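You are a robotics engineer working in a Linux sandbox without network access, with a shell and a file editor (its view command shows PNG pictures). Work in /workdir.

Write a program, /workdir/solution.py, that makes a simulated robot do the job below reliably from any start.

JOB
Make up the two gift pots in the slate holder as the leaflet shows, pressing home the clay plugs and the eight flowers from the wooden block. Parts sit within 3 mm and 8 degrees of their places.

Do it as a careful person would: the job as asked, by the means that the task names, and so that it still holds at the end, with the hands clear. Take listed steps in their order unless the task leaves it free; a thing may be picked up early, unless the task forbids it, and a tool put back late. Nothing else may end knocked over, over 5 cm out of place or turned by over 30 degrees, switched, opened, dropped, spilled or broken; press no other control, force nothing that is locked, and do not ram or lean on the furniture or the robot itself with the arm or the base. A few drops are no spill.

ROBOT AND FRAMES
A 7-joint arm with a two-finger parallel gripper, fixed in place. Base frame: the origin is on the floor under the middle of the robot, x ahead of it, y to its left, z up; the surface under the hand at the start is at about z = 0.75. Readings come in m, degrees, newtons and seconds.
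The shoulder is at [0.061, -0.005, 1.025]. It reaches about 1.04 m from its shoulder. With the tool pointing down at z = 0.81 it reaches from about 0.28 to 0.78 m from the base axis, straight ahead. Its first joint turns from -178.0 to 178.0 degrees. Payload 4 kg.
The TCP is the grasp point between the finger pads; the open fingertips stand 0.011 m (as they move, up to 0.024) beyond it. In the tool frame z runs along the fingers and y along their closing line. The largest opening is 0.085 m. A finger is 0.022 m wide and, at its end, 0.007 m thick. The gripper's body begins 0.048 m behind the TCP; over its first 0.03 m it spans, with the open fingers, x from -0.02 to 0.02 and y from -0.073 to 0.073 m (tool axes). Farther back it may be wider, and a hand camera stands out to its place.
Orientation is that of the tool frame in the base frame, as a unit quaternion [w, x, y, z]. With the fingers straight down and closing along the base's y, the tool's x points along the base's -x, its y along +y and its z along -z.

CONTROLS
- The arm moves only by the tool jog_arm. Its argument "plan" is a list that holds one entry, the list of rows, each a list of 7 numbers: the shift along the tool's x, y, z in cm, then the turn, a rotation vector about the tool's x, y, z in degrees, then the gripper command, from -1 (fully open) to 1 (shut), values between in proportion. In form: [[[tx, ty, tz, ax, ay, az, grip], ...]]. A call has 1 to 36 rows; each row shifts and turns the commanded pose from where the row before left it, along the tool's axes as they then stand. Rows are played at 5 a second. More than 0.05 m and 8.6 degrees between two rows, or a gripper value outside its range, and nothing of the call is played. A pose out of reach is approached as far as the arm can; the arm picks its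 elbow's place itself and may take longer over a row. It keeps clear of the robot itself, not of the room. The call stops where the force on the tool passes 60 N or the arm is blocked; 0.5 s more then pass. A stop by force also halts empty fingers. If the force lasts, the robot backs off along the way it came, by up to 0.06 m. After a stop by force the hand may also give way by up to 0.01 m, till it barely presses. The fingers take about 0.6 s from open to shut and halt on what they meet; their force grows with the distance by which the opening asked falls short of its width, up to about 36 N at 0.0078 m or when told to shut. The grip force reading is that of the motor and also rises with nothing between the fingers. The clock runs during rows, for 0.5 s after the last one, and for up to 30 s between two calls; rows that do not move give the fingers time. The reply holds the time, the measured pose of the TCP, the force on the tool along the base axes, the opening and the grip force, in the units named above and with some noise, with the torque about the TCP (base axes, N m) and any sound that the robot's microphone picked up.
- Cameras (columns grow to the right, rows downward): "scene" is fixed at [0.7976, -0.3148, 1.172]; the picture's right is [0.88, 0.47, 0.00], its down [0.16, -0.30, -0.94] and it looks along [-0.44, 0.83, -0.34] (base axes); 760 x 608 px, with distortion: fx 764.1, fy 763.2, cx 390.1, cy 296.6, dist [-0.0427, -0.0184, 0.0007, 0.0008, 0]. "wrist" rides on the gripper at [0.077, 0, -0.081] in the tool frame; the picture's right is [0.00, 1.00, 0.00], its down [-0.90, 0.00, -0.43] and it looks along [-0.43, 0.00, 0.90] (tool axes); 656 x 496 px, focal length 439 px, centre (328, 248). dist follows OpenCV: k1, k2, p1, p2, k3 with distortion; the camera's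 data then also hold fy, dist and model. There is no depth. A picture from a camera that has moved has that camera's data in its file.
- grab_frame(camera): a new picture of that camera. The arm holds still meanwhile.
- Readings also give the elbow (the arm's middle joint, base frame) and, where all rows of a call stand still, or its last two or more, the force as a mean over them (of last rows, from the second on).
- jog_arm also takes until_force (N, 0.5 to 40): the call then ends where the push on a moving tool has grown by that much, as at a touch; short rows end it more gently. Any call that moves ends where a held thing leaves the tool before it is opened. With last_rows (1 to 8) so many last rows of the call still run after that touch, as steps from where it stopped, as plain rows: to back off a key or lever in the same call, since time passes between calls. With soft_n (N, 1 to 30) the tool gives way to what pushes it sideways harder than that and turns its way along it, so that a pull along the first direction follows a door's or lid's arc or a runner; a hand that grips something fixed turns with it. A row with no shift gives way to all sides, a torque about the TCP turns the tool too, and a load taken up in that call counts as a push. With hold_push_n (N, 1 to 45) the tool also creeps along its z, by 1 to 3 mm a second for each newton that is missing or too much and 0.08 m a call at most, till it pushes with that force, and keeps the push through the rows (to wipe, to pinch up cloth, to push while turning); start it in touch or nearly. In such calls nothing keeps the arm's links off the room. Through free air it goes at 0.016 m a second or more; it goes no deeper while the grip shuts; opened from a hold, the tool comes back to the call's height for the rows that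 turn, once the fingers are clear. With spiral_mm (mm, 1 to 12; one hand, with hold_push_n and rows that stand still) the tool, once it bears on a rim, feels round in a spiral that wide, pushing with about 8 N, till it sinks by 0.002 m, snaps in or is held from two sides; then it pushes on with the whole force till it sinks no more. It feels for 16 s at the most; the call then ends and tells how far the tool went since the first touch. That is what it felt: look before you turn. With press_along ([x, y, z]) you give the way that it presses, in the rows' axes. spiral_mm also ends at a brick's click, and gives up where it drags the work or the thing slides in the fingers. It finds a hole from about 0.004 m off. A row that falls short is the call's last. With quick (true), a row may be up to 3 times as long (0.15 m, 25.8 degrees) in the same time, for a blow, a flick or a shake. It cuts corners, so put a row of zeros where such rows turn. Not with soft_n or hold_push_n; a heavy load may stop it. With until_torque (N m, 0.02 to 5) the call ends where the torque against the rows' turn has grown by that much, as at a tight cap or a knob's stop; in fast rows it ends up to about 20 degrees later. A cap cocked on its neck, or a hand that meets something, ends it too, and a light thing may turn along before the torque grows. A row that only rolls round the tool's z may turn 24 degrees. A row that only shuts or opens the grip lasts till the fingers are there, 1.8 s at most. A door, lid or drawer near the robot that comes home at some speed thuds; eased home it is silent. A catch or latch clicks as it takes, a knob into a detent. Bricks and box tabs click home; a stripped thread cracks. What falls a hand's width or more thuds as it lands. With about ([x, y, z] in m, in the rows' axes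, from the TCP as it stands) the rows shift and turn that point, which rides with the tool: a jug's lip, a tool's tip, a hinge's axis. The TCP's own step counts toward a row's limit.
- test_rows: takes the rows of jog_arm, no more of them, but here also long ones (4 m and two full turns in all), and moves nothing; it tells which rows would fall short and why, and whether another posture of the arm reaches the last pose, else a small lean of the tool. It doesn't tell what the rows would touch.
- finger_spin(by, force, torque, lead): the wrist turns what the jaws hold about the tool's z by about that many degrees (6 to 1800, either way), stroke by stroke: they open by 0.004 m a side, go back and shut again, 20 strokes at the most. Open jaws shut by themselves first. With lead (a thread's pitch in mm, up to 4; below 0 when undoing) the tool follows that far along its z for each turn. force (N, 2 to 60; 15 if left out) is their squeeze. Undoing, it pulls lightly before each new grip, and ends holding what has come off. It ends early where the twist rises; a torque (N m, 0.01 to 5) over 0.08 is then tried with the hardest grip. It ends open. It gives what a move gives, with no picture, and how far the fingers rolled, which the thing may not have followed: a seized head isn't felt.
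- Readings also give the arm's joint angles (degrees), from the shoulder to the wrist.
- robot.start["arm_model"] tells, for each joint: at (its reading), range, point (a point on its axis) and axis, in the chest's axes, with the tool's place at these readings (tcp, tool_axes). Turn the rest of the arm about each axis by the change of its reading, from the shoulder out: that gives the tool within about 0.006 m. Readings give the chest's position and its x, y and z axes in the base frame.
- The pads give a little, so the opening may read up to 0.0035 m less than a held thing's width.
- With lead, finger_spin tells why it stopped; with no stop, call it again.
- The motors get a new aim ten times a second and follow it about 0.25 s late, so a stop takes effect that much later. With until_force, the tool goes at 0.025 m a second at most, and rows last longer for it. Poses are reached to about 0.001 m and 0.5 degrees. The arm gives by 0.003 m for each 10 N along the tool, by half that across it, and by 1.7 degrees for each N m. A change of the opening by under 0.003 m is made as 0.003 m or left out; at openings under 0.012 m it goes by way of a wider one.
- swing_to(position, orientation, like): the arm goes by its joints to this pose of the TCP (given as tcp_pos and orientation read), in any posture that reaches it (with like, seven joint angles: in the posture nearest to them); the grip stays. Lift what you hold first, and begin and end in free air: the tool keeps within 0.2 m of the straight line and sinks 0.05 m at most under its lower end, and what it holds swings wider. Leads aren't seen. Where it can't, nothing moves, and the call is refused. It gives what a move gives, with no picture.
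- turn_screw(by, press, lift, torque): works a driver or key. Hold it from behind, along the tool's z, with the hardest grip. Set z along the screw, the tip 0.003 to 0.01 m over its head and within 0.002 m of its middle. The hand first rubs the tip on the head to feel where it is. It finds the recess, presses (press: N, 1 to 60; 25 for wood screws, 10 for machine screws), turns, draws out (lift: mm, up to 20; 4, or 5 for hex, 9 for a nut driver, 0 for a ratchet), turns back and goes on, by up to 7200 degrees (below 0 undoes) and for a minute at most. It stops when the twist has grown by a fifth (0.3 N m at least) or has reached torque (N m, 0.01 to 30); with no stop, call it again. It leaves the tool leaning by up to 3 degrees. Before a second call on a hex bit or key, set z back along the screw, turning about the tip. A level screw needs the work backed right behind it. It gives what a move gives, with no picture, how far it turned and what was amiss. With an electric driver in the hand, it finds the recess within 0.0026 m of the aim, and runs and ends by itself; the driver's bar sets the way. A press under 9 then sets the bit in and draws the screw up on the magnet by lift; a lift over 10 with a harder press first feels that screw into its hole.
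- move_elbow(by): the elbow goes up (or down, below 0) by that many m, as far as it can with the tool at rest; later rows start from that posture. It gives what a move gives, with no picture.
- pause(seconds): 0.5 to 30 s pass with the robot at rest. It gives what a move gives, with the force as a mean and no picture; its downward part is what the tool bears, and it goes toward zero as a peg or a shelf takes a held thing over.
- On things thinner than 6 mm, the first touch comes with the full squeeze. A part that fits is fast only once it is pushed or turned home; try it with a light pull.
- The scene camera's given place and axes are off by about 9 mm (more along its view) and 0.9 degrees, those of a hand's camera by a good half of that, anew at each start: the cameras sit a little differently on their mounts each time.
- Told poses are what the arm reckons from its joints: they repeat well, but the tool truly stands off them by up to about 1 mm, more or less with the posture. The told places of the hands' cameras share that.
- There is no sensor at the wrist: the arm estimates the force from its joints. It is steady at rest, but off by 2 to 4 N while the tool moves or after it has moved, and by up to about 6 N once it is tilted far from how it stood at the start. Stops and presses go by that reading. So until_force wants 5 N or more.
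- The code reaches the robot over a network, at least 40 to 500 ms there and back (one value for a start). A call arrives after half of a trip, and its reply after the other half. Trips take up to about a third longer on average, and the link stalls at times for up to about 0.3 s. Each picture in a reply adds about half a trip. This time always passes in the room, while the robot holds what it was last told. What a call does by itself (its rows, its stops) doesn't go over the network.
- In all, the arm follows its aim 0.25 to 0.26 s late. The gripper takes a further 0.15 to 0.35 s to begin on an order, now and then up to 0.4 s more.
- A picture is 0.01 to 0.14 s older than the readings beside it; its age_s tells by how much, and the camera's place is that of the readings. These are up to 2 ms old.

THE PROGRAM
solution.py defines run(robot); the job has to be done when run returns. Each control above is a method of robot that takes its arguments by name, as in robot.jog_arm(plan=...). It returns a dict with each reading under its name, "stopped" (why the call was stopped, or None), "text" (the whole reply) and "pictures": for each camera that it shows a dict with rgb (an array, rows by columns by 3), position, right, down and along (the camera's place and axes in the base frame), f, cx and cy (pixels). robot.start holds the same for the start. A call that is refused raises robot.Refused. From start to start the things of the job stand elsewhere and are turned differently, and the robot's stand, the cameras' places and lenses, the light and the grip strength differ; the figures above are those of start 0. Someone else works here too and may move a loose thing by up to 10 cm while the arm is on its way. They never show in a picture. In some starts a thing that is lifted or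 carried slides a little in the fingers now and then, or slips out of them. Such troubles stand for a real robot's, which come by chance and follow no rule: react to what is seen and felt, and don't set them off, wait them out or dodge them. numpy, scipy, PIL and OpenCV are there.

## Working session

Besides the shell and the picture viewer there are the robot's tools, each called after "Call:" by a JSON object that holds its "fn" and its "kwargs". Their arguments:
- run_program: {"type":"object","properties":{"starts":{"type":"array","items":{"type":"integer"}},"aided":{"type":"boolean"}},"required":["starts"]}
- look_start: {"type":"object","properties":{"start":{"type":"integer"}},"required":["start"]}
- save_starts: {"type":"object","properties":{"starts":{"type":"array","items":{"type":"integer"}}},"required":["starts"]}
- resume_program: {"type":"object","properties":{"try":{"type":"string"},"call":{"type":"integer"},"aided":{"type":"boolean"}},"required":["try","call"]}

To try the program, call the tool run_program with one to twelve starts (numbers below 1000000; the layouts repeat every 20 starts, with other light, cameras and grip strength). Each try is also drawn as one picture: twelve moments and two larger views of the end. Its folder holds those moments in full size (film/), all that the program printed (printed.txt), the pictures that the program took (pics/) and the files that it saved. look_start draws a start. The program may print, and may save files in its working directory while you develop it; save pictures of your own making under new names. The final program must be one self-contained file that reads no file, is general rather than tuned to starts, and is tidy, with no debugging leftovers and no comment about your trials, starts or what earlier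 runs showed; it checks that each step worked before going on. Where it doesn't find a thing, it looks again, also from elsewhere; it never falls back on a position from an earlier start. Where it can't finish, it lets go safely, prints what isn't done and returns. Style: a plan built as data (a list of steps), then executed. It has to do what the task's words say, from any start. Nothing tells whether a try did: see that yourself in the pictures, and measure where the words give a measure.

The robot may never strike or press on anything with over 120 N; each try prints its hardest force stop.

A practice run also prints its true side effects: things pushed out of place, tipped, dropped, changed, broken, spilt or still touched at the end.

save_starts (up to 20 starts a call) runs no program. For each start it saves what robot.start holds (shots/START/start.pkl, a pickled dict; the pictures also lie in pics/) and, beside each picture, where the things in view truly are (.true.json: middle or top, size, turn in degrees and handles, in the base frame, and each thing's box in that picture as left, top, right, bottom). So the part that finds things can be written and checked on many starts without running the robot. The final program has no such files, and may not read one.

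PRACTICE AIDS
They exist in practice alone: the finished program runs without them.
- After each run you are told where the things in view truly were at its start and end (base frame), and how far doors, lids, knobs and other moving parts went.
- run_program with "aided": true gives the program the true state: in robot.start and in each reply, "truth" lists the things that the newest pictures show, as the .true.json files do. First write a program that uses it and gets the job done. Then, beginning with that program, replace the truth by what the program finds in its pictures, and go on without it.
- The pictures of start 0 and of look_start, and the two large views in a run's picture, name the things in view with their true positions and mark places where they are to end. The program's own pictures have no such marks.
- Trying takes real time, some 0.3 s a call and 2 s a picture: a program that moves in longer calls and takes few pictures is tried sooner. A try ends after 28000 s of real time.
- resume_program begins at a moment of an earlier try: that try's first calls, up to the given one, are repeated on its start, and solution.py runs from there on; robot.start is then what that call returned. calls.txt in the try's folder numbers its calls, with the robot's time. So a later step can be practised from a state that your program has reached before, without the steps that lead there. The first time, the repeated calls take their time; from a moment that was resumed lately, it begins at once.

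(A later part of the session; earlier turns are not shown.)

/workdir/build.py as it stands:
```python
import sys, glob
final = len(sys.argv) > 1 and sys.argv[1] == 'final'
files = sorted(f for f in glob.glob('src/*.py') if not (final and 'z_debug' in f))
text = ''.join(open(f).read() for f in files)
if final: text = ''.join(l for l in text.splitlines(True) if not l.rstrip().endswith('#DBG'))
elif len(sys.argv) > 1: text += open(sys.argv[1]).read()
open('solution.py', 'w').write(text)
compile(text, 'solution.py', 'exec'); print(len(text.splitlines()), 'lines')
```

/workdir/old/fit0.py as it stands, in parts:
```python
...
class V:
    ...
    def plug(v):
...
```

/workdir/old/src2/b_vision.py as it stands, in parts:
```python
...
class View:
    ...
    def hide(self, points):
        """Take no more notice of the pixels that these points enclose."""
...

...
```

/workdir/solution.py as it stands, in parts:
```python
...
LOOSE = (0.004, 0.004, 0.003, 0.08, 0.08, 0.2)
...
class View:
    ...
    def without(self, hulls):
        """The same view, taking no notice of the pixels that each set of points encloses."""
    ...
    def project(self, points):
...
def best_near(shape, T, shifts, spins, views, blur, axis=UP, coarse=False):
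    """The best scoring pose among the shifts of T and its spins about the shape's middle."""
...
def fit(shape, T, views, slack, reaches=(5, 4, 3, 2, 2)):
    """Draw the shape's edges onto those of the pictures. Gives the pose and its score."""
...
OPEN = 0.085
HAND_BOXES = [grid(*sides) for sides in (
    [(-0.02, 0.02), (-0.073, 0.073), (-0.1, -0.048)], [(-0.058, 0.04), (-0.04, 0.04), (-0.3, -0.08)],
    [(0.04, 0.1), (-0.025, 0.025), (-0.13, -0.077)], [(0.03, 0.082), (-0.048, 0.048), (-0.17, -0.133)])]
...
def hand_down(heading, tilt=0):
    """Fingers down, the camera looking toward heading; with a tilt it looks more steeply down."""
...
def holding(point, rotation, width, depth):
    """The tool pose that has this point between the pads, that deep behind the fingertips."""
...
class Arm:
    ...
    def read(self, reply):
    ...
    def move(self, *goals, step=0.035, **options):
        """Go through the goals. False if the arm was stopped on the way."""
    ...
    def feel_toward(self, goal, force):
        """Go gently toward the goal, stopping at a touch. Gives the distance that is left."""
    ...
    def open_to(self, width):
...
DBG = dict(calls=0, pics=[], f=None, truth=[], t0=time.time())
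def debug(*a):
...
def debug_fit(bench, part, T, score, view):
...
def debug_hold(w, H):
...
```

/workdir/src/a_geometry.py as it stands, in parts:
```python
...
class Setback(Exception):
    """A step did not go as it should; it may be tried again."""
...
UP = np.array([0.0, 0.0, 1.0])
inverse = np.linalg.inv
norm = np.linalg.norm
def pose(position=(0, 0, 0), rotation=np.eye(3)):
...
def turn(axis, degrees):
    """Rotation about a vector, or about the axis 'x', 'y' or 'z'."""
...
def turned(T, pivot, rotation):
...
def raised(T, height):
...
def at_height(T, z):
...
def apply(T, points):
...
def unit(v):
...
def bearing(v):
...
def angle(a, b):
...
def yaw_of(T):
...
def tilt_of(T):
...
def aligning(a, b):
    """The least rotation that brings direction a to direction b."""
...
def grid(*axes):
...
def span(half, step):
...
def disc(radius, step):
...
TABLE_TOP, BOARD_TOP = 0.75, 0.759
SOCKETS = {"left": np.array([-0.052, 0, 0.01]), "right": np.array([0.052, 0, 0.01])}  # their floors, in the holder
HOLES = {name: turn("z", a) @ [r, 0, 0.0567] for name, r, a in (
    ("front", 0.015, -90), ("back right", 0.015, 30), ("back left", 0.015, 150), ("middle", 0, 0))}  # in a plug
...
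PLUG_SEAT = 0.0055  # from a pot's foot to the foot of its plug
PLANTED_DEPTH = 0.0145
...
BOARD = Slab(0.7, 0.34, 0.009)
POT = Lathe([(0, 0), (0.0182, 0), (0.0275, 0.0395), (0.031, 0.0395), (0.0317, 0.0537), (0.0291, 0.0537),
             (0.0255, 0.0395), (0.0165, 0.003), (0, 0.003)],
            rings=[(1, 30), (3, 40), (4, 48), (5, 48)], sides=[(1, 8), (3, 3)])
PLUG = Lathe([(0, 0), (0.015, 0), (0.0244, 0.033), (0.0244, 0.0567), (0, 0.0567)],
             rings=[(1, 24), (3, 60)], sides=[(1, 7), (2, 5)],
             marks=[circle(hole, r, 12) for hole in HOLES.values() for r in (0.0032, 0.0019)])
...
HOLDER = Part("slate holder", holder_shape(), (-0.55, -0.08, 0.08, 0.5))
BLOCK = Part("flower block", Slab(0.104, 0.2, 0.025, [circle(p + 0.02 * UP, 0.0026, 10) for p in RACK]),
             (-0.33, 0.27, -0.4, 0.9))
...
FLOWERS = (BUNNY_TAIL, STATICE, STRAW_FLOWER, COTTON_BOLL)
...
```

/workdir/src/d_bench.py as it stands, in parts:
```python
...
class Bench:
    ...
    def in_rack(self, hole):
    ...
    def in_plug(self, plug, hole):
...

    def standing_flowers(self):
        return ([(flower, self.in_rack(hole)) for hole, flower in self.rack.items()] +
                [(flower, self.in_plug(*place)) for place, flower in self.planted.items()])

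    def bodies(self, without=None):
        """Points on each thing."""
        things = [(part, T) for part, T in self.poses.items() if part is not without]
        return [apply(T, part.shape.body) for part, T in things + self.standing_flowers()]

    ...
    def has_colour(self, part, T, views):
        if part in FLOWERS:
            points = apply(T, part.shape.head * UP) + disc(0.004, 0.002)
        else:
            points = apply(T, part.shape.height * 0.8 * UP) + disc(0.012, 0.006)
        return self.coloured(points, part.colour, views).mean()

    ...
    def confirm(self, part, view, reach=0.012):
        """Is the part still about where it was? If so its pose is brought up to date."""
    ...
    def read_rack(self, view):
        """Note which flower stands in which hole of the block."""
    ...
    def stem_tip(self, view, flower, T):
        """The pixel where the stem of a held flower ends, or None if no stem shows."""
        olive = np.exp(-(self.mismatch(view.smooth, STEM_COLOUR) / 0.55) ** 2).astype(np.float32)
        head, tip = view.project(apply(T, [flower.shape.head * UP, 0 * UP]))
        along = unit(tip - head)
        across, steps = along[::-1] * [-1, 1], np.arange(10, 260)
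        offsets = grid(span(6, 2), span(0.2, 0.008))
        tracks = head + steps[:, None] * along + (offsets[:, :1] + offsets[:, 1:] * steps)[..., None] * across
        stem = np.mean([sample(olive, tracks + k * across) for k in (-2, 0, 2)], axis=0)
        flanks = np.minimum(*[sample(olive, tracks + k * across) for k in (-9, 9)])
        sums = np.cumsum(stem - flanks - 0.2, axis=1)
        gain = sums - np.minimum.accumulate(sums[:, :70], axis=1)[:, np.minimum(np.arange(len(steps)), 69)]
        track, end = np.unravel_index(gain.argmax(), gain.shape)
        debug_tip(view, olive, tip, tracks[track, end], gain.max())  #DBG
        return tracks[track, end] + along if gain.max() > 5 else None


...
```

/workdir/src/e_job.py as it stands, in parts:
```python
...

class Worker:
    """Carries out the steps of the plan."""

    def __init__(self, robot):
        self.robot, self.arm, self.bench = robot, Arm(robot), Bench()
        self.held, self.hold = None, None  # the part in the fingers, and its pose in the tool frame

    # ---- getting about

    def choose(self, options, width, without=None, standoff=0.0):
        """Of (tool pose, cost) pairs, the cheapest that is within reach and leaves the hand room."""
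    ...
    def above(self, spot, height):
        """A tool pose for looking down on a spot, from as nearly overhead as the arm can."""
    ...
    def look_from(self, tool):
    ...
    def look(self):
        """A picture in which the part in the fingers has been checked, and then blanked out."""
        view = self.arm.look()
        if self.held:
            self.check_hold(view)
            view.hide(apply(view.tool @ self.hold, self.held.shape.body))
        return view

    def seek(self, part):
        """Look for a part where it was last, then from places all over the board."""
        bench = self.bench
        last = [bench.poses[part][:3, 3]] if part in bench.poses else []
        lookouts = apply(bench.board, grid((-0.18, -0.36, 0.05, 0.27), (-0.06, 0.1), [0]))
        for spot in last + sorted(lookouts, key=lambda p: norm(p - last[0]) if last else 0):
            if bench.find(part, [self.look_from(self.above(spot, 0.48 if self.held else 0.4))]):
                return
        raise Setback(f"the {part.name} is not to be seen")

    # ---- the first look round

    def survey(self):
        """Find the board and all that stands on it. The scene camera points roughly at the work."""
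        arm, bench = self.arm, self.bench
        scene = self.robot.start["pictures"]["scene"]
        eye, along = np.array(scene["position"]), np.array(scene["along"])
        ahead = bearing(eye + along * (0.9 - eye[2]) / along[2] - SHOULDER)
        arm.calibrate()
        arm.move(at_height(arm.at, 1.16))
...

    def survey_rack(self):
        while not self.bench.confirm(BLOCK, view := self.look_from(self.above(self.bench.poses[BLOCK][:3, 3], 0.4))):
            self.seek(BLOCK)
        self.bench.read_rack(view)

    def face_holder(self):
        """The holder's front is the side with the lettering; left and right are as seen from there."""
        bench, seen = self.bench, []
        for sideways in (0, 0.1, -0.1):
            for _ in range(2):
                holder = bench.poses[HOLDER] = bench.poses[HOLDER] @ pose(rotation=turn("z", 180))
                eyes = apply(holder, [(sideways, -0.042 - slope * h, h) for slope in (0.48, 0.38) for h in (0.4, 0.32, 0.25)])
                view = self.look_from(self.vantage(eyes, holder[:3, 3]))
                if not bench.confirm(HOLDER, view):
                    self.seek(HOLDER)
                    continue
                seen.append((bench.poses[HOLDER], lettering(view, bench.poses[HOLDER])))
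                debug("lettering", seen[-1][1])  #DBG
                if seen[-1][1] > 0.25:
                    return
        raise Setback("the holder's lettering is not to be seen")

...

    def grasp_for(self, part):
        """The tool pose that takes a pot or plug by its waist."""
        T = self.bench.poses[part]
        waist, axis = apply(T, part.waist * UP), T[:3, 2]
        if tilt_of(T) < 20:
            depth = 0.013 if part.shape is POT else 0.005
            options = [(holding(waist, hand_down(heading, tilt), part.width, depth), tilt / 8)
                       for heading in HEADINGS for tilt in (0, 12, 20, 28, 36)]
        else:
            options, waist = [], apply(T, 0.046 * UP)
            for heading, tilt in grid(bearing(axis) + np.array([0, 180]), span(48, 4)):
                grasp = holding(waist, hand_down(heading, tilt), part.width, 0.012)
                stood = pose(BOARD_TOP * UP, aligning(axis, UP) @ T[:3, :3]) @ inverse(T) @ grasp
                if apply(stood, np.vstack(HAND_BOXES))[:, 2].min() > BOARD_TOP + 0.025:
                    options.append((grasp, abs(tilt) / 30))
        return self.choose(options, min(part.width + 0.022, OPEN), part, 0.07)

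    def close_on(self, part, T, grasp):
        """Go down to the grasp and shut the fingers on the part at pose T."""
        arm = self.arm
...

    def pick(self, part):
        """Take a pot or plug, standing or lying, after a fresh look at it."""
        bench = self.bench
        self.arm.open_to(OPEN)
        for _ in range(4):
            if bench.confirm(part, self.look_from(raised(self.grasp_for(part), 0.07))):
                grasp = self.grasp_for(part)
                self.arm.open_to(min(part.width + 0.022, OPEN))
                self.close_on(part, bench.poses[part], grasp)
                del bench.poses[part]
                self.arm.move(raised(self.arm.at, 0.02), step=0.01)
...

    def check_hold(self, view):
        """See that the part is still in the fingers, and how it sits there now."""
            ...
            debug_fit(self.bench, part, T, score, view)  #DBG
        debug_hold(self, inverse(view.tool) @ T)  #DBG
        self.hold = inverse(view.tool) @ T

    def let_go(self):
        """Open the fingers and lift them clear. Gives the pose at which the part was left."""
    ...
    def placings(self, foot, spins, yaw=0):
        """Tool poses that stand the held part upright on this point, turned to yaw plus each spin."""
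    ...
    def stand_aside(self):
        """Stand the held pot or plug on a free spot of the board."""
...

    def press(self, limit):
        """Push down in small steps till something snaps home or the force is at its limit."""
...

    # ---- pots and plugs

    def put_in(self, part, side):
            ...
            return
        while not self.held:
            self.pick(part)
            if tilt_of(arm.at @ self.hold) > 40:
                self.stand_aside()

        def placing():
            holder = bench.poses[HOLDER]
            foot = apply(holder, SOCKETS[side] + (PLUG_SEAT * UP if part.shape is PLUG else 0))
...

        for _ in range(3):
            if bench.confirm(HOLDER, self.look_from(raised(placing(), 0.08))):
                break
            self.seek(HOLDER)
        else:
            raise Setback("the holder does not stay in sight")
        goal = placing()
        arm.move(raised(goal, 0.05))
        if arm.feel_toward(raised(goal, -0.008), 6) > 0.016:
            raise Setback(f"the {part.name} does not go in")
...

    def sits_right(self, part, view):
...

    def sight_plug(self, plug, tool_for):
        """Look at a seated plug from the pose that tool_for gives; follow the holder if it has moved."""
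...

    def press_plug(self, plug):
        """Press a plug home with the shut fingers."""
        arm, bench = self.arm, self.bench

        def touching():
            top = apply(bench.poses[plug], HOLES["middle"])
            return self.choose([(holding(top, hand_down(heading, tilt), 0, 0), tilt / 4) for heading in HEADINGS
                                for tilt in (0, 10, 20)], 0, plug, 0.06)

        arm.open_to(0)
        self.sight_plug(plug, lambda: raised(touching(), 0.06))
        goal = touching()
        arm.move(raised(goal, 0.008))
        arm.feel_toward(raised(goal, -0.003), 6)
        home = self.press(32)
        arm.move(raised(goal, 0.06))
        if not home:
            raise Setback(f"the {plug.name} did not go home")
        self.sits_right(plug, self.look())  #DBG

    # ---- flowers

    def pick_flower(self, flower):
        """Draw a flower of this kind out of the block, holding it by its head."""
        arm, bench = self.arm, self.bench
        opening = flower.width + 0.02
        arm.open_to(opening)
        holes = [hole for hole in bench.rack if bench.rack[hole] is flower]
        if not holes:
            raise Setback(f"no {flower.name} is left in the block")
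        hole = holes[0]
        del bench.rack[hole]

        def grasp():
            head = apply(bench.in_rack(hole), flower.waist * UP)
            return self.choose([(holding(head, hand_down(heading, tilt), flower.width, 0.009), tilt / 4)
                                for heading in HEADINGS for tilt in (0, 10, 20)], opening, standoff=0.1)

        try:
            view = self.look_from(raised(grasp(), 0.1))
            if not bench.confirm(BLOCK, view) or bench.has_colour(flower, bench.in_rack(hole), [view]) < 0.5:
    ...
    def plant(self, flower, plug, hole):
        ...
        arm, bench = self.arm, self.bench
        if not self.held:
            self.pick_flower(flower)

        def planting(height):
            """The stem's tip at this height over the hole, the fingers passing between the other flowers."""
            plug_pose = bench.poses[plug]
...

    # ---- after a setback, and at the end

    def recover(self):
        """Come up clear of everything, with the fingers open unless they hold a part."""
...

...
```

```bash
cd /workdir; python3 - <<'EOF'
def sub(path, old, new, count=1):
    s=open(path).read(); assert s.count(old)>=1, (path, old); open(path,'w').write(s.replace(old,new,count))
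def between(path, a, b, new):
    s=open(path).read(); i=s.index(a); j=s.index(b,i); open(path,'w').write(s[:i]+new+s[j:])
sub('src/a_geometry.py','0.02 * UP, 0.0026, 10','0.02 * UP, 0.0022, 10')
E='src/e_job.py'
sub(E,'''        if self.held:
            self.check_hold(view)
            view.hide(apply(view.tool @ self.hold, self.held.shape.body))
        return view
''','''        if not self.held:
            return view
        self.check_hold(view)
        return view.without([apply(view.tool @ self.hold, hull) for hull in self.held.shape.hulls])
''')
sub(E,'''    # ---- the first look round
''','''    def approach(self, part, options, width, standoff, without=None):
        """Look at a part from over the best of the tool poses that options() gives, following it if it has moved.

        Gives that tool pose, brought up to date.
        """
        for _ in range(4):
            goal = self.choose(options(), width, without, standoff)
            if self.bench.confirm(part, self.look_from(raised(goal, standoff))):
                return likest(options(), goal)
            self.seek(HOLDER if part in self.bench.seated else part)
        raise Setback(f"the {part.name} does not stay in sight")

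    # ---- the first look round
''')
sub(E,'''class Worker:''','''def likest(options, T):
    """Of (tool pose, cost) pairs, the pose that is turned most like T."""
    return min((S for S, _ in options), key=lambda S: norm(S[:3, :3] - T[:3, :3]))


class Worker:''')
between(E,'''    def survey_rack(self):''','''    def face_holder''','''    def survey_rack(self):
        for _ in range(3):
            view = self.look_from(self.above(self.bench.poses[BLOCK][:3, 3], 0.4))
            if self.bench.confirm(BLOCK, view):
                return self.bench.read_rack(view)
            self.seek(BLOCK)
        raise Setback("the flower block does not stay in sight")

''')
between(E,'''    def grasp_for(self, part):''','''    def close_on''','''    def grasps(self, part):
        """Tool poses that take a pot or plug by its waist, with their costs."""
        T = self.bench.poses[part]
        waist, axis = apply(T, part.waist * UP), T[:3, 2]
        if tilt_of(T) < 20:
            depth = 0.013 if part.shape is POT else 0.005
            return [(holding(waist, hand_down(heading, tilt), part.width, depth), tilt / 8)
                    for heading in HEADINGS for tilt in (0, 12, 20, 28, 36)]
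        options, waist = [], apply(T, 0.046 * UP)
        for heading, tilt in grid(bearing(axis) + np.array([0, 180]), span(48, 4)):
            grasp = holding(waist, hand_down(heading, tilt), part.width, 0.012)
            stood = pose(BOARD_TOP * UP, aligning(axis, UP) @ T[:3, :3]) @ inverse(T) @ grasp
            if apply(stood, np.vstack(HAND_BOXES))[:, 2].min() > BOARD_TOP + 0.025:
                options.append((grasp, abs(tilt) / 30))
        return options

''')
between(E,'''    def pick(self, part):''','''    def check_hold''','''    def pick(self, part):
        """Take a pot or plug, standing or lying, after a fresh look at it."""
        arm, opening = self.arm, min(part.width + 0.022, OPEN)
        arm.open_to(opening)
        grasp = self.approach(part, lambda: self.grasps(part), opening, 0.07, part)
        self.close_on(part, self.bench.poses[part], grasp)
        del self.bench.poses[part]
        arm.move(raised(arm.at, 0.02), step=0.01)

''')
between(E,'''        if part in FLOWERS:
            tip = self''','''        debug_hold''','''        if part not in FLOWERS:
            slides = grid(span(0.006, 0.001), [0], span(0.012, 0.001)) @ view.tool[:3, :3].T
            T, _ = best_near(part.shape, T, slides, span(12, 3), [view], 3, view.tool[:3, 1], coarse=True)
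            T, score = fit(part.shape, T, [view], LOOSE, (10, 6, 4, 3, 2))
            debug_fit(self.bench, part, T, score, view)  #DBG
''')
between(E,'''    def press(self, limit):''','''    # ---- pots and plugs''','''    def press(self, snaps, limit):
        """Push down in small steps till there is one more snap than these, or the force is at its limit."""
        arm = self.arm
        for _ in range(16):
            if arm.snaps > snaps or arm.push > limit:
                return True
            arm.move(raised(arm.at, -0.0015))
        return False

''')
between(E,'''        def placing():
            holder''','''        arm.move(raised(goal, 0.05))''','''        def placings():
            holder = bench.poses[HOLDER]
            foot = apply(holder, SOCKETS[side] + (PLUG_SEAT * UP if part.shape is PLUG else 0))
            poses = self.placings(foot, (0, 120, 240) if part.shape is PLUG else HEADINGS, yaw_of(holder))
            return [(raised(T, 0.004), 0) for T in poses]

        goal = self.approach(HOLDER, placings, part.width + 0.016, 0.08)
''')
between(E,'''    def sight_plug(''','''    # ---- after a setback''','''    def press_plug(self, plug):
        """Press a plug home with the shut fingers."""
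        arm, bench = self.arm, self.bench

        def touches():
            top = apply(bench.poses[plug], HOLES["middle"])
            return [(holding(top, hand_down(heading, tilt), 0, 0), tilt / 4) for heading in HEADINGS for tilt in (0, 10, 20)]

        arm.open_to(0)
        goal, snaps = self.approach(plug, touches, 0, 0.06, plug), arm.snaps
        arm.move(raised(goal, 0.008))
        arm.feel_toward(raised(goal, -0.003), 6)
        home = self.press(snaps, 32)
        arm.move(raised(goal, 0.06))
        if not home:
            raise Setback(f"the {plug.name} did not go home")
        self.sits_right(plug, self.look())  #DBG

    # ---- flowers

    def pick_flower(self, flower):
        """Draw a flower of this kind out of the block, holding it by its head."""
        arm, bench = self.arm, self.bench
        opening = flower.width + 0.02
        arm.open_to(opening)
        holes = [hole for hole in bench.rack if bench.rack[hole] is flower]
        if not holes:
            raise Setback(f"no {flower.name} is left in the block")
        hole = holes[0]

        def grasps():
            head = apply(bench.in_rack(hole), flower.waist * UP)
            return [(holding(head, hand_down(heading, tilt), flower.width, 0.009), tilt / 4)
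                    for heading in HEADINGS for tilt in (0, 10, 20)]

        try:
            grasp = self.approach(BLOCK, grasps, opening, 0.1, hole)
            self.close_on(flower, bench.in_rack(hole), grasp)
        except Setback:
            self.recover()
            self.survey_rack()
            raise
        del bench.rack[hole]
        self.look()  #DBG
        arm.move(raised(arm.at, 0.028), step=0.007)
        self.look()  #DBG

    def sight_stem(self, near):
        """Hold the flower before the bare board, near this tool pose, and see where its stem ends."""
        bench, flower = self.bench, self.held
        near, things = at_height(near, 1.0), np.vstack(bench.bodies())
        options = []
        for shift in disc(0.15, 0.025):
            T = pose(shift) @ near
            eye, tip = (T @ self.arm.mount)[:3, 3], (T @ self.hold)[:3, 3]
            ray = unit(tip - eye)
            behind = apply(inverse(bench.board), eye + ray * (BOARD_TOP - eye[2]) / ray[2])
            room = min(norm(np.cross(things - eye, ray), axis=1).min(), (BOARD.size / 2 - np.abs(behind))[:2].min())
            options.append((T, 5 * norm(shift) + 100 * max(0, 0.04 - room)))
        view = self.look_from(self.choose(options, flower.width))
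        T = view.tool @ self.hold
        tip = bench.stem_tip(view, flower, T)
        if tip is None:
            raise Setback(f"the stem of the {flower.name} is not to be seen")
        head, ray = apply(T, flower.waist * UP) - view.camera[:3, 3], view.ray(tip)
        far = head @ ray + np.sqrt(max(0, flower.waist ** 2 - norm(np.cross(head, ray)) ** 2))
        T = turned(T, apply(T, flower.waist * UP), aligning(T[:3, 2], head - far * ray))
        debug_hold(self, inverse(view.tool) @ T)  #DBG
        self.hold = inverse(view.tool) @ T

    def plant(self, flower, plug, hole):
        """Bring a flower's stem over its hole by sight, feel it in, and press it home."""
        arm, bench = self.arm, self.bench
        if not self.held:
            self.pick_flower(flower)

        def plantings():
            """Tool poses with the stem home in its hole, and the fingers between the other flowers."""
            outward, options = yaw_of(bench.poses[plug]) + bearing(HOLES[hole]), []
            for heading in outward + np.array([0, 180] if hole != "middle" else range(30, 360, 60)):
                R = hand_down(heading)
                stem = R @ self.hold[:3, 2]
                R = turn(np.cross(stem, UP), max(0, angle(stem, UP) - 1.5)) @ R
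                options.append((pose(bench.in_plug(plug, hole)[:3, 3] - R @ self.hold[:3, 3], R), 0))
            return options

        self.sight_stem(self.choose(plantings(), flower.width, plug, 0.06))
        home = self.approach(plug, plantings, flower.width, 0.06, plug)
        arm.move(raised(home, PLANTED_DEPTH + 0.005), step=0.015)
        view = self.look()
        if not bench.confirm(plug, view, 0.003):
            raise Setback(f"the {plug.name} has moved")
        error = bench.in_plug(plug, hole)[:3, 3] - (view.tool @ self.hold)[:3, 3]
        debug("aim", error * 1000)  #DBG
        home, snaps = pose(error) @ arm.at, arm.snaps
        arm.move(raised(home, PLANTED_DEPTH + 0.004))
        for _ in range(3):
            left = arm.feel_toward(raised(home, 0.001), 5)
            if left < 0.002 or arm.snaps > snaps:
                break
        if left > 0.006 and arm.snaps == snaps:
            raise Setback(f"the {flower.name} does not go in")
        if not self.press(snaps, 22):
            raise Setback(f"the {flower.name} did not go home")
        debug("depth", (home[2, 3] - arm.at[2, 3] + PLANTED_DEPTH) * 1000, "snap", arm.snaps - snaps)  #DBG
        self.let_go()
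        bench.planted[plug, hole] = flower
        view = self.look()  #DBG
        debug("head", bench.has_colour(flower, bench.in_plug(plug, hole), [view]))  #DBG

''')
sub(E,"        while not self.held:\n            self.pick(part)\n            if tilt_of(arm.at @ self.hold) > 40:\n                self.stand_aside()\n",
"        for _ in range(3):\n            if not self.held:\n                self.pick(part)\n            if tilt_of(arm.at @ self.hold) < 40:\n                break\n            self.stand_aside()\n        else:\n            raise Setback(f\"the {part.name} does not stay upright\")\n")
D='src/d_bench.py'
sub(D,'''    def standing_flowers(self):
        return ([(flower, self.in_rack(hole)) for hole, flower in self.rack.items()] +''','''    def standing_flowers(self, without=None):
        return ([(flower, self.in_rack(hole)) for hole, flower in self.rack.items() if hole != without] +''')
sub(D,"things + self.standing_flowers()]","things + self.standing_flowers(without)]")
sub(D,"        head, tip = view.project(apply(T, [flower.shape.head * UP, 0 * UP]))\n","        head, tip = view.project(apply(T, [flower.shape.head * UP, 0 * UP]))\n")
EOF
python3 build.py; python3 -m pyflakes solution.py 2>/dev/null | head
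```

```text
1222 lines
```

Call:
{"fn": "run_program", "kwargs": {"starts": [60,61,62,63,64,65], "aided": true}}

```text
start 60: the program ran to its end; ended at 283 s after 167 calls; force stops 0; side effects: none; picture: runs/011_start60/film.png
truly, at the start (base frame, m): slate pot holder middle [0.554, 0.44, 0.774], turned -6.0 degrees; white gift pot middle [0.122, 0.634, 0.776], turned -173.0 degrees; blue gift pot middle [0.254, 0.657, 0.786], turned 122.0 degrees; green clay plug middle [0.288, 0.454, 0.788], turned -130.0 degrees; wired bunny tail middle [0.569, 0.208, 0.801], turned -44.0 degrees; wired bunny tail middle [0.647, 0.203, 0.801], turned -44.0 degrees; wired bunny tail middle [0.638, 0.281, 0.801], turned -44.0 degrees; wired cotton boll middle [0.715, 0.275, 0.815], turned -43.0 degrees; brown clay plug middle [0.305, 0.754, 0.788], turned 83.0 degrees; wired statice sprig middle [0.613, 0.167, 0.798], turned -44.0 degrees; wired statice sprig middle [0.603, 0.244, 0.798], turned -44.0 degrees; wired statice sprig middle [0.681, 0.239, 0.798], turned -44.0 degrees; wired straw flower middle [0.671, 0.316, 0.814], turned -44.0 degrees; grey project board middle [0.461, 0.414, 0.754], turned -44.0 degrees
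truly, at the end (base frame, m): slate pot holder middle [0.554, 0.44, 0.774], turned -6.0 degrees; white gift pot middle [0.503, 0.445, 0.796], turned 61.0 degrees; blue gift pot middle [0.606, 0.434, 0.796], turned 86.0 degrees; green clay plug middle [0.503, 0.445, 0.802], turned -127.0 degrees; wired bunny tail middle [0.569, 0.208, 0.801], turned -44.0 degrees; wired bunny tail middle [0.647, 0.203, 0.801], turned -44.0 degrees; wired bunny tail middle [0.638, 0.281, 0.801], turned -44.0 degrees; wired cotton boll middle [0.715, 0.275, 0.815], turned -43.0 degrees; brown clay plug middle [0.478, 0.316, 0.788], turned 15.0 degrees; wired statice sprig middle [0.613, 0.167, 0.798], turned -44.0 degrees; wired statice sprig middle [0.604, 0.244, 0.798], turned -44.0 degrees; wired statice sprig middle [0.681, 0.239, 0.798], turned -44.0 degrees; wired straw flower middle [0.671, 0.316, 0.814], turned -44.0 degrees; grey project board middle [0.461, 0.414, 0.754], turned -44.0 degrees; gift pot pair leaflet middle [0.682, 0.612, 0.883], turned -45.0 degrees; flower block middle [0.642, 0.242, 0.771], turned -44.0 degrees
brown plug into the blue pot: the slate holder does not stay in sight
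brown plug into the blue pot: the slate holder does not stay in sight
brown plug into the blue pot: the slate holder does not stay in sight
Not done: brown plug into the blue pot; press the brown plug home; bunny tail into the green plug, front; bunny tail into the green plug, back left; bunny tail into the green plug, back right; statice into the brown plug, front; statice into the brown plug, back left; statice into the brown plug, back right; cotton boll into the green plug, middle; straw flower into the brown plug, middle

start 61: the program ran to its end; ended at 450 s after 331 calls; force stops 0; side effects: none; picture: runs/011_start61/film.png
truly, at the start (base frame, m): slate pot holder middle [0.316, 0.362, 0.774], turned -89.0 degrees; white gift pot middle [0.008, 0.662, 0.776], turned -158.0 degrees; blue gift pot middle [0.245, 0.734, 0.786], turned 124.0 degrees; green clay plug middle [0.382, 0.615, 0.788], turned 64.0 degrees; wired bunny tail middle [0.458, 0.255, 0.801], turned -43.0 degrees; wired bunny tail middle [0.536, 0.25, 0.801], turned -43.0 degrees; wired bunny tail middle [0.527, 0.328, 0.801], turned -43.0 degrees; wired cotton boll middle [0.603, 0.322, 0.815], turned -43.0 degrees; brown clay plug middle [0.165, 0.684, 0.788], turned 134.0 degrees; wired statice sprig middle [0.502, 0.214, 0.798], turned -43.0 degrees; wired statice sprig middle [0.493, 0.291, 0.798], turned -43.0 degrees; wired statice sprig middle [0.571, 0.286, 0.798], turned -43.0 degrees; wired straw flower middle [0.56, 0.364, 0.814], turned -44.0 degrees; flower block middle [0.531, 0.289, 0.771], turned -43.0 degrees; grey project board middle [0.35, 0.461, 0.754], turned -43.0 degrees
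truly, at the end (base frame, m): slate pot holder middle [0.316, 0.362, 0.774], turned -89.0 degrees; white gift pot middle [0.317, 0.415, 0.796], turned 111.0 degrees; blue gift pot middle [0.316, 0.311, 0.796], turned 97.0 degrees; green clay plug middle [0.317, 0.415, 0.802], turned 30.0 degrees; wired bunny tail middle [0.325, 0.402, 0.854], turned -129.0 degrees; wired bunny tail middle [0.302, 0.415, 0.854], turned -72.0 degrees; wired bunny tail middle [0.325, 0.428, 0.854], turned 1.0 degrees; wired cotton boll middle [0.317, 0.415, 0.869], turned -11.0 degrees; brown clay plug middle [0.316, 0.311, 0.802], turned 153.0 degrees; wired statice sprig middle [0.302, 0.311, 0.851], turned 111.0 degrees; wired statice sprig middle [0.323, 0.325, 0.851], turned -100.0 degrees; wired statice sprig middle [0.325, 0.299, 0.851], turned 60.0 degrees; wired straw flower middle [0.316, 0.311, 0.868], turned -10.0 degrees; grey project board middle [0.35, 0.461, 0.754], turned -43.0 degrees; flower block middle [0.531, 0.289, 0.771], turned -43.0 degrees
Both gift pots are made up.

start 62: the program ran to its end; ended at 541 s after 313 calls; force stops 0; side effects: gift cotton broken; picture: runs/011_start62/film.png
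truly, at the start (base frame, m): slate pot holder middle [0.416, 0.547, 0.774], turned -43.0 degrees; white gift pot middle [0.032, 0.554, 0.786], turned -166.0 degrees; blue gift pot middle [0.257, 0.421, 0.786], turned 134.0 degrees; green clay plug middle [0.106, 0.675, 0.788], turned -94.0 degrees; wired bunny tail middle [0.456, 0.242, 0.801], turned -42.0 degrees; wired bunny tail middle [0.534, 0.239, 0.801], turned -42.0 degrees; wired bunny tail middle [0.523, 0.316, 0.801], turned -42.0 degrees; wired cotton boll middle [0.6, 0.312, 0.815], turned -42.0 degrees; brown clay plug middle [0.182, 0.569, 0.788], turned 80.0 degrees; wired statice sprig middle [0.5, 0.202, 0.798], turned -42.0 degrees; wired statice sprig middle [0.489, 0.279, 0.798], turned -42.0 degrees; wired statice sprig middle [0.567, 0.276, 0.798], turned -42.0 degrees; wired straw flower middle [0.555, 0.352, 0.814], turned -42.0 degrees; flower block middle [0.528, 0.277, 0.771], turned -42.0 degrees; grey project board middle [0.343, 0.445, 0.754], turned -42.0 degrees
truly, at the end (base frame, m): slate pot holder middle [0.416, 0.547, 0.774], turned -43.0 degrees; white gift pot middle [0.379, 0.584, 0.796], turned 164.0 degrees; blue gift pot middle [0.454, 0.513, 0.796], turned 123.0 degrees; green clay plug middle [0.379, 0.584, 0.802], turned -165.0 degrees; wired bunny tail middle [0.393, 0.58, 0.854], turned -100.0 degrees; wired bunny tail middle [0.368, 0.573, 0.854], turned -25.0 degrees; wired bunny tail middle [0.375, 0.598, 0.854], turned 35.0 degrees; wired cotton boll middle [0.598, 0.313, 0.815], turned -33.0 degrees; brown clay plug middle [0.454, 0.513, 0.802], turned 78.0 degrees; wired statice sprig middle [0.449, 0.527, 0.851], turned 55.0 degrees; wired statice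 sprig middle [0.469, 0.51, 0.851], turned -99.0 degrees; wired statice sprig middle [0.444, 0.502, 0.851], turned -36.0 degrees; wired straw flower middle [0.555, 0.354, 0.814], turned -42.0 degrees; gift pot pair leaflet middle [0.6, 0.614, 0.883], turned -45.0 degrees; grey project board middle [0.343, 0.445, 0.754], turned -42.0 degrees; flower block middle [0.528, 0.277, 0.771], turned -42.0 degrees
cotton boll into the green plug, middle: the fingers did not get the cotton boll
cotton boll into the green plug, middle: the fingers did not get the cotton boll
cotton boll into the green plug, middle: the fingers did not get the cotton boll
Not done: cotton boll into the green plug, middle; straw flower into the brown plug, middle

start 63: the program ran to its end; ended at 501 s after 365 calls; force stops 0; side effects: gift cotton broken; picture: runs/011_start63/film.png
truly, at the start (base frame, m): slate pot holder middle [0.365, 0.491, 0.774], turned 106.0 degrees; white gift pot middle [0.162, 0.523, 0.786], turned 64.0 degrees; blue gift pot middle [0.222, 0.702, 0.786], turned 40.0 degrees; green clay plug middle [0.242, 0.806, 0.788], turned -52.0 degrees; wired bunny tail middle [0.493, 0.292, 0.801], turned -44.0 degrees; wired bunny tail middle [0.571, 0.287, 0.801], turned -44.0 degrees; wired bunny tail middle [0.562, 0.364, 0.801], turned -44.0 degrees; wired cotton boll middle [0.638, 0.359, 0.815], turned -44.0 degrees; brown clay plug middle [0.27, 0.612, 0.788], turned -46.0 degrees; wired statice sprig middle [0.537, 0.251, 0.798], turned -44.0 degrees; wired statice sprig middle [0.527, 0.328, 0.798], turned -44.0 degrees; wired statice sprig middle [0.605, 0.323, 0.798], turned -44.0 degrees; wired straw flower middle [0.595, 0.401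, 0.814], turned -44.0 degrees; flower block middle [0.566, 0.326, 0.771], turned -44.0 degrees
truly, at the end (base frame, m): slate pot holder middle [0.365, 0.492, 0.774], turned 106.0 degrees; white gift pot middle [0.38, 0.443, 0.796], turned 36.0 degrees; blue gift pot middle [0.352, 0.543, 0.796], turned 23.0 degrees; green clay plug middle [0.38, 0.443, 0.802], turned -133.0 degrees; wired bunny tail middle [0.376, 0.429, 0.854], turned 34.0 degrees; wired bunny tail middle [0.369, 0.453, 0.854], turned 65.0 degrees; wired bunny tail middle [0.394, 0.448, 0.854], turned -72.0 degrees; wired cotton boll middle [0.38, 0.443, 0.869], turned 30.0 degrees; brown clay plug middle [0.352, 0.543, 0.802], turned -18.0 degrees; wired statice sprig middle [0.342, 0.554, 0.851], turned 62.0 degrees; wired statice sprig middle [0.367, 0.547, 0.851], turned -76.0 degrees; wired statice sprig middle [0.348, 0.529, 0.851], turned -15.0 degrees; wired straw flower middle [0.352, 0.543, 0.868], turned -17.0 degrees; grey project board middle [0.385, 0.498, 0.754], turned -44.0 degrees; flower block middle [0.565, 0.325, 0.771], turned -44.0 degrees; gift pot pair leaflet middle [0.611, 0.682, 0.883], turned -45.0 degrees
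cotton boll into the green plug, middle: the fingers did not get the cotton boll
cotton boll into the green plug, middle: the cotton boll does not go in
Both gift pots are made up.

start 64: the program ran to its end; ended at 514 s after 320 calls; force stops 0; side effects: none; picture: runs/011_start64/film.png
truly, at the start (base frame, m): slate pot holder middle [0.393, 0.325, 0.774], turned -129.0 degrees; white gift pot middle [0.136, 0.543, 0.786], turned -163.0 degrees; blue gift pot middle [0.216, 0.345, 0.786], turned -116.0 degrees; green clay plug middle [0.24, 0.605, 0.788], turned -126.0 degrees; wired bunny tail middle [0.454, 0.171, 0.801], turned -44.0 degrees; wired bunny tail middle [0.532, 0.166, 0.801], turned -44.0 degrees; wired bunny tail middle [0.523, 0.243, 0.801], turned -44.0 degrees; wired cotton boll middle [0.6, 0.238, 0.815], turned -44.0 degrees; brown clay plug middle [0.038, 0.446, 0.788], turned -129.0 degrees; wired statice sprig middle [0.498, 0.13, 0.798], turned -44.0 degrees; wired statice sprig middle [0.489, 0.207, 0.798], turned -44.0 degrees; wired statice sprig middle [0.567, 0.202, 0.798], turned -44.0 degrees; wired straw flower middle [0.557, 0.279, 0.814], turned -44.0 degrees; grey project board middle [0.346, 0.377, 0.754], turned -44.0 degrees; statice sprig middle [0.136, 0.771, 0.793], turned -135.0 degrees; flower block middle [0.527, 0.205, 0.771], turned -44.0 degrees
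truly, at the end (base frame, m): slate pot holder middle [0.393, 0.325, 0.774], turned -129.0 degrees; white gift pot middle [0.426, 0.367, 0.796], turned 158.0 degrees; blue gift pot middle [0.361, 0.286, 0.796], turned -139.0 degrees; green clay plug middle [0.426, 0.367, 0.802], turned -126.0 degrees; wired bunny tail middle [0.439, 0.373, 0.854], turned -47.0 degrees; wired bunny tail middle [0.424, 0.352, 0.854], turned 67.0 degrees; wired bunny tail middle [0.414, 0.375, 0.854], turned 72.0 degrees; wired cotton boll middle [0.426, 0.367, 0.869], turned -48.0 degrees; brown clay plug middle [0.361, 0.286, 0.802], turned 110.0 degrees; wired statice sprig middle [0.375, 0.291, 0.851], turned 19.0 degrees; wired statice sprig middle [0.358, 0.271, 0.851], turned 18.0 degrees; wired statice sprig middle [0.35, 0.296, 0.851], turned -102.0 degrees; wired straw flower middle [0.361, 0.286, 0.868], turned -40.0 degrees; grey project board middle [0.346, 0.377, 0.754], turned -44.0 degrees; flower block middle [0.527, 0.205, 0.771], turned -44.0 degrees; gift pot pair leaflet middle [0.606, 0.54, 0.883], turned -45.0 degrees
Both gift pots are made up.

start 65: the program ran to its end; ended at 569 s after 338 calls; force stops 0; side effects: gift cotton broken; gift straw broken; picture: runs/011_start65/film.png
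truly, at the start (base frame, m): slate pot holder middle [0.419, 0.043, 0.774], turned -82.0 degrees; white gift pot middle [0.456, 0.404, 0.776], turned 180.0 degrees; blue gift pot middle [0.309, 0.287, 0.786], turned -60.0 degrees; green clay plug middle [0.613, 0.154, 0.788], turned 151.0 degrees; wired bunny tail middle [0.393, -0.202, 0.801], turned -90.0 degrees; wired bunny tail middle [0.443, -0.262, 0.801], turned -90.0 degrees; wired bunny tail middle [0.493, -0.203, 0.801], turned -90.0 degrees; wired cotton boll middle [0.542, -0.262, 0.815], turned -90.0 degrees; brown clay plug middle [0.365, 0.412, 0.772], turned -108.0 degrees; wired statice sprig middle [0.393, -0.262, 0.798], turned -90.0 degrees; wired statice sprig middle [0.443, -0.202, 0.798], turned -90.0 degrees; wired statice sprig middle [0.493, -0.262, 0.798], turned -90.0 degrees; wired straw flower middle [0.542, -0.202, 0.814], turned -90.0 degrees; flower block middle [0.468, -0.232, 0.771], turned -90.0 degrees; grey project board middle [0.469, 0.018, 0.754], turned -90.0 degrees; gift pot pair leaflet middle [0.765, 0.0, 0.883], turned -90.0 degrees
truly, at the end (base frame, m): slate pot holder middle [0.419, 0.043, 0.774], turned -82.0 degrees; white gift pot middle [0.412, 0.095, 0.796], turned 142.0 degrees; blue gift pot middle [0.427, -0.007, 0.796], turned -111.0 degrees; green clay plug middle [0.412, 0.095, 0.802], turned 157.0 degrees; wired bunny tail middle [0.417, 0.109, 0.854], turned 5.0 degrees; wired bunny tail middle [0.421, 0.083, 0.854], turned -115.0 degrees; wired bunny tail middle [0.397, 0.093, 0.854], turned -55.0 degrees; wired cotton boll middle [0.412, 0.095, 0.869], turned -54.0 degrees; brown clay plug middle [0.427, -0.007, 0.802], turned -81.0 degrees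; wired statice sprig middle [0.436, -0.019, 0.851], turned -125.0 degrees; wired statice sprig middle [0.412, -0.01, 0.851], turned -8.0 degrees; wired statice sprig middle [0.432, 0.007, 0.851], turned 7.0 degrees; wired straw flower middle [0.427, -0.007, 0.868], turned -52.0 degrees; grey project board middle [0.469, 0.018, 0.754], turned -90.0 degrees; flower block middle [0.468, -0.232, 0.771], turned -90.0 degrees; gift pot pair leaflet middle [0.765, 0.0, 0.883], turned -90.0 degrees
Both gift pots are made up.
```

```bash
cd /workdir; for s in 62 63 65 64; do echo "#### $s"; awk '/===== cotton/{p=1} p' runs/011_start$s/debug.txt | grep -v "direct\|choose" | cut -c1-170 | sed 's/J3 [-0-9.]* J7 [-0-9.]*//' | head -${N:-32}; done
```

```text
#### 62
269 ===== cotton boll into the green plug, middle
270   jog 463 [469.5 508.6 954.4] F [-0.9 -0.1 -1.4] w 41.1 
271   jog 466 [600.5 312.8 968.7] F [0.2 0.2 1.2] w 41.1 
272 fit flower block [0.5286 0.2774 0.7687] yaw 137.7 tilt 0.1 score 0.889 err [0.6 0.4 -2.3] -0.333 0
273   jog 468 [601.3 313.  918.5] F [1.4 -1 0.1] w 41.1 
274   jog 472 [600.5 312.8 867. ] F [1.2 0.3 0.8] w 41.1 
275   jog 474 [600.6 313.  867.5] F [1.4 0.5 1] w 17.1  heard: crack
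276   jog 475 [600.6 313.  867.6] F [1.3 0.6 1.4] w 16.8 
277   jog 477 [600.6 313.  867.5] F [1.3 0.5 0.9] w 36.3 
278   jog 479 [600.7 312.7 949.8] F [0.3 0.1 0.2] w 36.3 
279   jog 482 [ 499.1  259.5 1053.1] F [1.2 -2.7 0.2] w 36.3 
280 fit flower block [0.5295 0.2781 0.7698] yaw 137.6 tilt 0.1 score 0.9 err [1.5 1.1 -1.2] -0.4 0
280 rack [cot str]
280 SETBACK the fingers did not get the cotton boll
281   jog 484 [ 499.2  259.8 1053.1] F [1.3 -2.9 0.7] w 56.4 
282   jog 485 [ 499.2  259.8 1053.1] F [1.2 -3 0.7] w 56.4 
282 ===== cotton boll into the green plug, middle
283   jog 487 [ 499.2  259.9 1053.1] F [1.2 -3 0.7] w 41.7 
284   jog 490 [601.6 312.8 969.2] F [0.4 0.1 -0.2] w 41.7 
285 fit flower block [0.5285 0.2779 0.7689] yaw 137.6 tilt 0.2 score 0.892 err [0.5 0.9 -2.1] -0.382 0
286   jog 492 [601.6 312.8 918. ] F [-0.3 0.5 0.1] w 41.7 
287   jog 495 [601.1 312.2 868.4] F [0.3 0.2 1.2] w 41.7 
288   jog 497 [601.5 313.  868.9] F [1.5 0.2 1] w 16.8 
289   jog 499 [601.5 313.  868.8] F [1.5 0.3 1] w 16.8 
290   jog 500 [601.5 313.  868.8] F [1.6 0.3 1] w 36.3 
291   jog 502 [601.  312.3 949. ] F [0.5 -0.4 -0.4] w 36.3 
292   jog 505 [ 498.7  260.5 1053.5] F [0.2 -0.9 -0.6] w 36.3 
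293 fit flower block [0.5296 0.2783 0.7699] yaw 137.6 tilt 0.2 score 0.894 err [1.6 1.3 -1.1] -0.375 0
293 rack [cot str]
293 SETBACK the fingers did not get the cotton boll
294   jog 508 [ 498.8  260.6 1053.4] F [0.3 -0.7 -0.5] w 56.4 
295   jog 509 [ 498.8  260.6 1053.4] F [0.3 -0.7 -0.4] w 56.4 
#### 63
278 ===== cotton boll into the green plug, middle
279   jog 394 [366.  546.1 954.5] F [0.6 0.7 0.9] w 40.9 
280   jog 398 [637.1 359.4 967.4] F [0.9 -0.1 0.8] w 40.9 
281 fit flower block [0.5664 0.3248 0.7694] yaw 136.4 tilt 0.0 score 0.866 err [1.4 -0.2 -1.6] -0.554 0
282   jog 399 [628.4 361.7 918.3] F [0.5 0.8 1.3] w 40.9 
283   jog 403 [637.8 358.8 868.1] F [0.1 0.7 1.8] w 40.9 
284   jog 404 [637.3 359.7 868.1] F [0.5 0.7 3] w 17.6  heard: crack
285   jog 405 [637.4 359.7 868.1] F [0.5 0.9 3] w 16.7 
286   jog 406 [637.3 359.6 868.1] F [0.6 0.6 2.5] w 36.4 
287   jog 408 [637.5 359.1 949.6] F [1.2 1 -0.3] w 36.4 
288   jog 411 [ 535.5  307.4 1053. ] F [1.3 2.3 2.1] w 36.4 
289 fit flower block [0.5667 0.3257 0.7698] yaw 136.5 tilt 0.0 score 0.893 err [1.7 0.7 -1.2] -0.535 0
289 rack [cot str]
289 SETBACK the fingers did not get the cotton boll
290   jog 413 [ 535.5  307.5 1052.7] F [1.3 2.2 2.1] w 56.3 
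291   jog 414 [ 535.5  307.5 1052.7] F [1.3 2.3 2.1] w 56.3 
291 ===== cotton boll into the green plug, middle
292   jog 415 [ 535.5  307.5 1052.7] F [1.3 2.3 2.1] w 40.3 
293   jog 417 [636.8 357.6 968.4] F [-1.8 0.5 1.4] w 40.3 
294 fit flower block [0.5663 0.3255 0.7691] yaw 136.5 tilt 0.1 score 0.874 err [1.3 0.5 -1.9] -0.499 0
295   jog 418 [630.8 353.3 917.3] F [0.2 0.6 0.8] w 40.3 
296   jog 422 [636.3 358.4 866.5] F [0.2 -0.3 2.7] w 40.3 
297   jog 423 [636.  358.7 866.7] F [-0.2 -0.4 2.8] w 17.6 
298   jog 424 [636.1 358.7 866.7] F [-0.1 -0.3 3] w 17.6 
299 hold cotton boll [-14.9 0.1 104] change [0 0 0] 0.000115 truth in hand [-6.4 1.2 51.4] mine [-6.1 0 53.8] tilt 1
300   jog 426 [635.9 358.3 894.6] F [0 -0.1 -0.6] w 17.6 
301 hold cotton boll [-14.9 0.1 104] change [0 -0 0] 0.000115 truth in hand [-6.1 1.1 51.3] mine [-6.1 0 53.8] tilt 1
302   jog 430 [ 306.6  469.3 1001.7] F [0.8 -0.9 1] w 17.6 
303 hold cotton boll [-14.9 0.1 104] change [0 0 -0] 0.000115 truth in hand [-6.7 0.7 51.3] mine [-6.1 0 53.8] tilt 2
303 tip [322.3 262.9] [ 3.6 15.5] gain 12.3
303 hold cotton boll [-21.7 1.8 102] change [-6.8 1.7 -1.5] 4.53 truth in hand [-6.7 0.7 51.3] mine [-9.1 0.8 53.1] tilt 2
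304   jog 432 [379.9 440.6 980.9] F [1.1 0 1.4] w 17.6 
#### 65
282 ===== cotton boll into the green plug, middle
283   jog 486 [412.5 -10.1 957.9] F [0.6 0.1 0.3] w 41.3 
284   jog 490 [ 541.6 -261.9  969.5] F [-0.5 0.1 -0.8] w 41.3 
285 fit flower block [ 0.4676 -0.2315  0.7696] yaw 90.0 tilt 0.1 score 0.893 err [-0.4 0.5 -1.4] -0.00609 0
286   jog 492 [ 542.9 -261.3  919. ] F [0.4 0.8 -0.7] w 41.3 
287   jog 495 [ 543.1 -261.4  868.1] F [-0.8 0.5 0.9] w 41.3 
288   jog 497 [ 543.  -261.3  868.2] F [-0.7 0.5 1.3] w 18.2 
289   jog 498 [ 543.  -261.3  868.2] F [-0.8 0.5 1.3] w 18.2  heard: crack
290 hold cotton boll [0 0.2 106] change [0 -0 0] 0.000115 truth in hand [-0.9 0.3 53.2] mine [-0.2 0.1 55.1] tilt 1
291   jog 500 [ 542.9 -261.1  896. ] F [-0.6 -0.3 -1] w 17.5 
292 hold cotton boll [0 0.2 106] change [0 0 0] 0.000115 truth in hand [-0.7 0.4 53] mine [-0.2 0.1 55.1] tilt 2
293   jog 506 [436.8 195.8 998.5] F [-0.4 0.1 -1] w 17.5 
294 hold cotton boll [0 0.2 106] change [0 -0 0] 0.000115 truth in hand [-0.1 0.6 52.5] mine [-0.2 0.1 55.1] tilt 2
294 tip [326.2 223.6] [2.  3.1] gain 38.9
294 hold cotton boll [-1 1.1 106] change [-1 0.9 -0] 0.862 truth in hand [-0.1 0.6 52.5] mine [-0.6 0.5 55] tilt 2
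295   jog 509 [411.8  96.1 982.2] F [0.7 1 -1.1] w 18.2 
296 hold cotton boll [-1 1.1 106] change [-0 0 0] 0.000115 truth in hand [-0.8 -0 52.2] mine [-0.6 0.5 55] tilt 2
296 fit green plug [0.4114 0.0952 0.8025] yaw 37.5 tilt 0.0 score 0.917 err [-0.6 0.2 0.5] 0.458 0
297   jog 511 [412.7  96.7 941.7] F [-1 0.3 -0.1] w 18.5 
298 hold cotton boll [-1 1.1 106] change [0 0 -0] 0.000115 truth in hand [-0.8 0.7 52.7] mine [-0.6 0.5 55] tilt 2
298 fit green plug [0.4112 0.0949 0.8023] yaw 38.1 tilt 0.0 score 0.93 err [-0.8 -0.1 0.3] 1.06 0
298 aim [ -0.7  -0.1 -19.3]
299   jog 513 [412.8  96.5 941. ] F [-0.1 0 -0.4] w 18.5 
300   jog 514 [411.1  96.1 923.8] F [0.2 0.1 -0.4] w 18.5 
301   jog 516 [411.1  95.9 922.9] F [-0.1 -0.2 1.7] w 18.2 
302   jog 517 [411.3  95.9 922.7] F [-0.3 -0.2 3.7] w 18.2 
303   jog 518 [411.8  96.  922.6] F [-0.8 -0.5 5.9] w 18.2 
304   jog 519 [411.7  95.9 921.5] F [0.7 -0.1 9] w 18.2  heard: snap
304 depth 15.4 snap 1
305   jog 521 [411.6  95.8 921.7] F [1.1 0.2 -0.4] w 37.3 
306   jog 522 [411.6  95.8 921.8] F [1.2 0.1 -0.6] w 37.3 
307   jog 524 [410.8  96.5 988.4] F [0.5 -0.1 -0.8] w 37.3 
#### 64
262 ===== cotton boll into the green plug, middle
263   jog 431 [358.7 271.1 958.1] F [-1.6 -0.8 -2.3] w 41.2 
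264   jog 434 [600.3 237.9 969.4] F [-2.3 -1.3 -0.5] w 41.2 
265 fit flower block [0.5262 0.2055 0.7703] yaw 136.1 tilt 0.0 score 0.907 err [-0.8 0.5 -0.7] 0.122 0
266   jog 436 [599.5 238.6 919.4] F [-1.6 0 0.8] w 41.2 
267   jog 440 [599.8 238.5 868.3] F [-2.7 -1.1 -0.4] w 41.2 
268   jog 441 [599.5 238.7 868.5] F [-2.6 -1 0] w 19.6 
269   jog 443 [599.5 238.7 868.5] F [-2.5 -1 0] w 19.6 
270 hold cotton boll [0.3 -0.2 106] change [-0 0 0] 0.000115 truth in hand [0.1 0.8 53.5] mine [0.3 -0.1 54.7] tilt 2
271   jog 445 [599.  238.2 896.5] F [-2.4 1 -1.8] w 19.6 
272 hold cotton boll [0.3 -0.2 106] change [0 -0 0] 0.000115 truth in hand [-0.2 0 53.5] mine [0.3 -0.1 54.7] tilt 2
273   jog 449 [499.7 290.4 999.6] F [-2.3 -2.1 -0.5] w 19.6 
274 hold cotton boll [0.3 -0.2 106] change [-0 -0 0] 0.000115 truth in hand [0.3 0.4 52.6] mine [0.3 -0.1 54.7] tilt 1
274 tip [342.1 234. ] [2.4 1.4] gain 43.1
274 hold cotton boll [0.2 0.8 106] change [-0.2 1 -0] 0.659 truth in hand [0.3 0.4 52.6] mine [0.2 0.4 54.7] tilt 1
275   jog 452 [424.5 368.  982.8] F [-2.5 -0.1 -0.6] w 20 
276 hold cotton boll [0.2 0.8 106] change [0 0 0] 0.000115 truth in hand [-0.9 1 53.8] mine [0.2 0.4 54.7] tilt 1
276 fit green plug [0.425  0.3668 0.803 ] yaw -6.7 tilt 0.0 score 0.944 err [-1 0.8 1] -0.669 0
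277   jog 454 [425.  367.4 941.6] F [-1.3 -2.1 -0.6] w 20 
278 hold cotton boll [0.2 0.8 106] change [0 0 0] 0.000115 truth in hand [-0.1 0.2 53.6] mine [0.2 0.4 54.7] tilt 2
278 fit green plug [0.4249 0.3667 0.8027] yaw -6.1 tilt 0.0 score 0.946 err [-1.1 0.7 0.7] -0.142 0
278 aim [ -0.1   0.5 -19.1]
279   jog 456 [424.8 367.3 940.3] F [-1.4 -2.3 -0.3] w 20 
280   jog 458 [424.9 368.  923.1] F [-2.6 -2.3 1.1] w 20 
281   jog 459 [425.1 368.1 922.9] F [-2.5 -2.2 2.3] w 20 
282   jog 460 [425.1 368.1 922.8] F [-2.6 -2.2 4.4] w 20 
283   jog 461 [425.6 368.5 922.7] F [-2.4 -2.8 7.1] w 20 
284   jog 462 [425.6 368.7 922.5] F [-2.2 -2.9 8.7] w 20 
285   jog 463 [425.6 368.6 921.8] F [-3.6 -1.3 9] w 20  heard: snap
285 depth 15.2 snap 1
286   jog 465 [425.5 368.7 921.9] F [-2.7 -0.9 0.2] w 37.3 
287   jog 467 [425.5 368.7 922. ] F [-2.6 -1 0.1] w 37.3 
```

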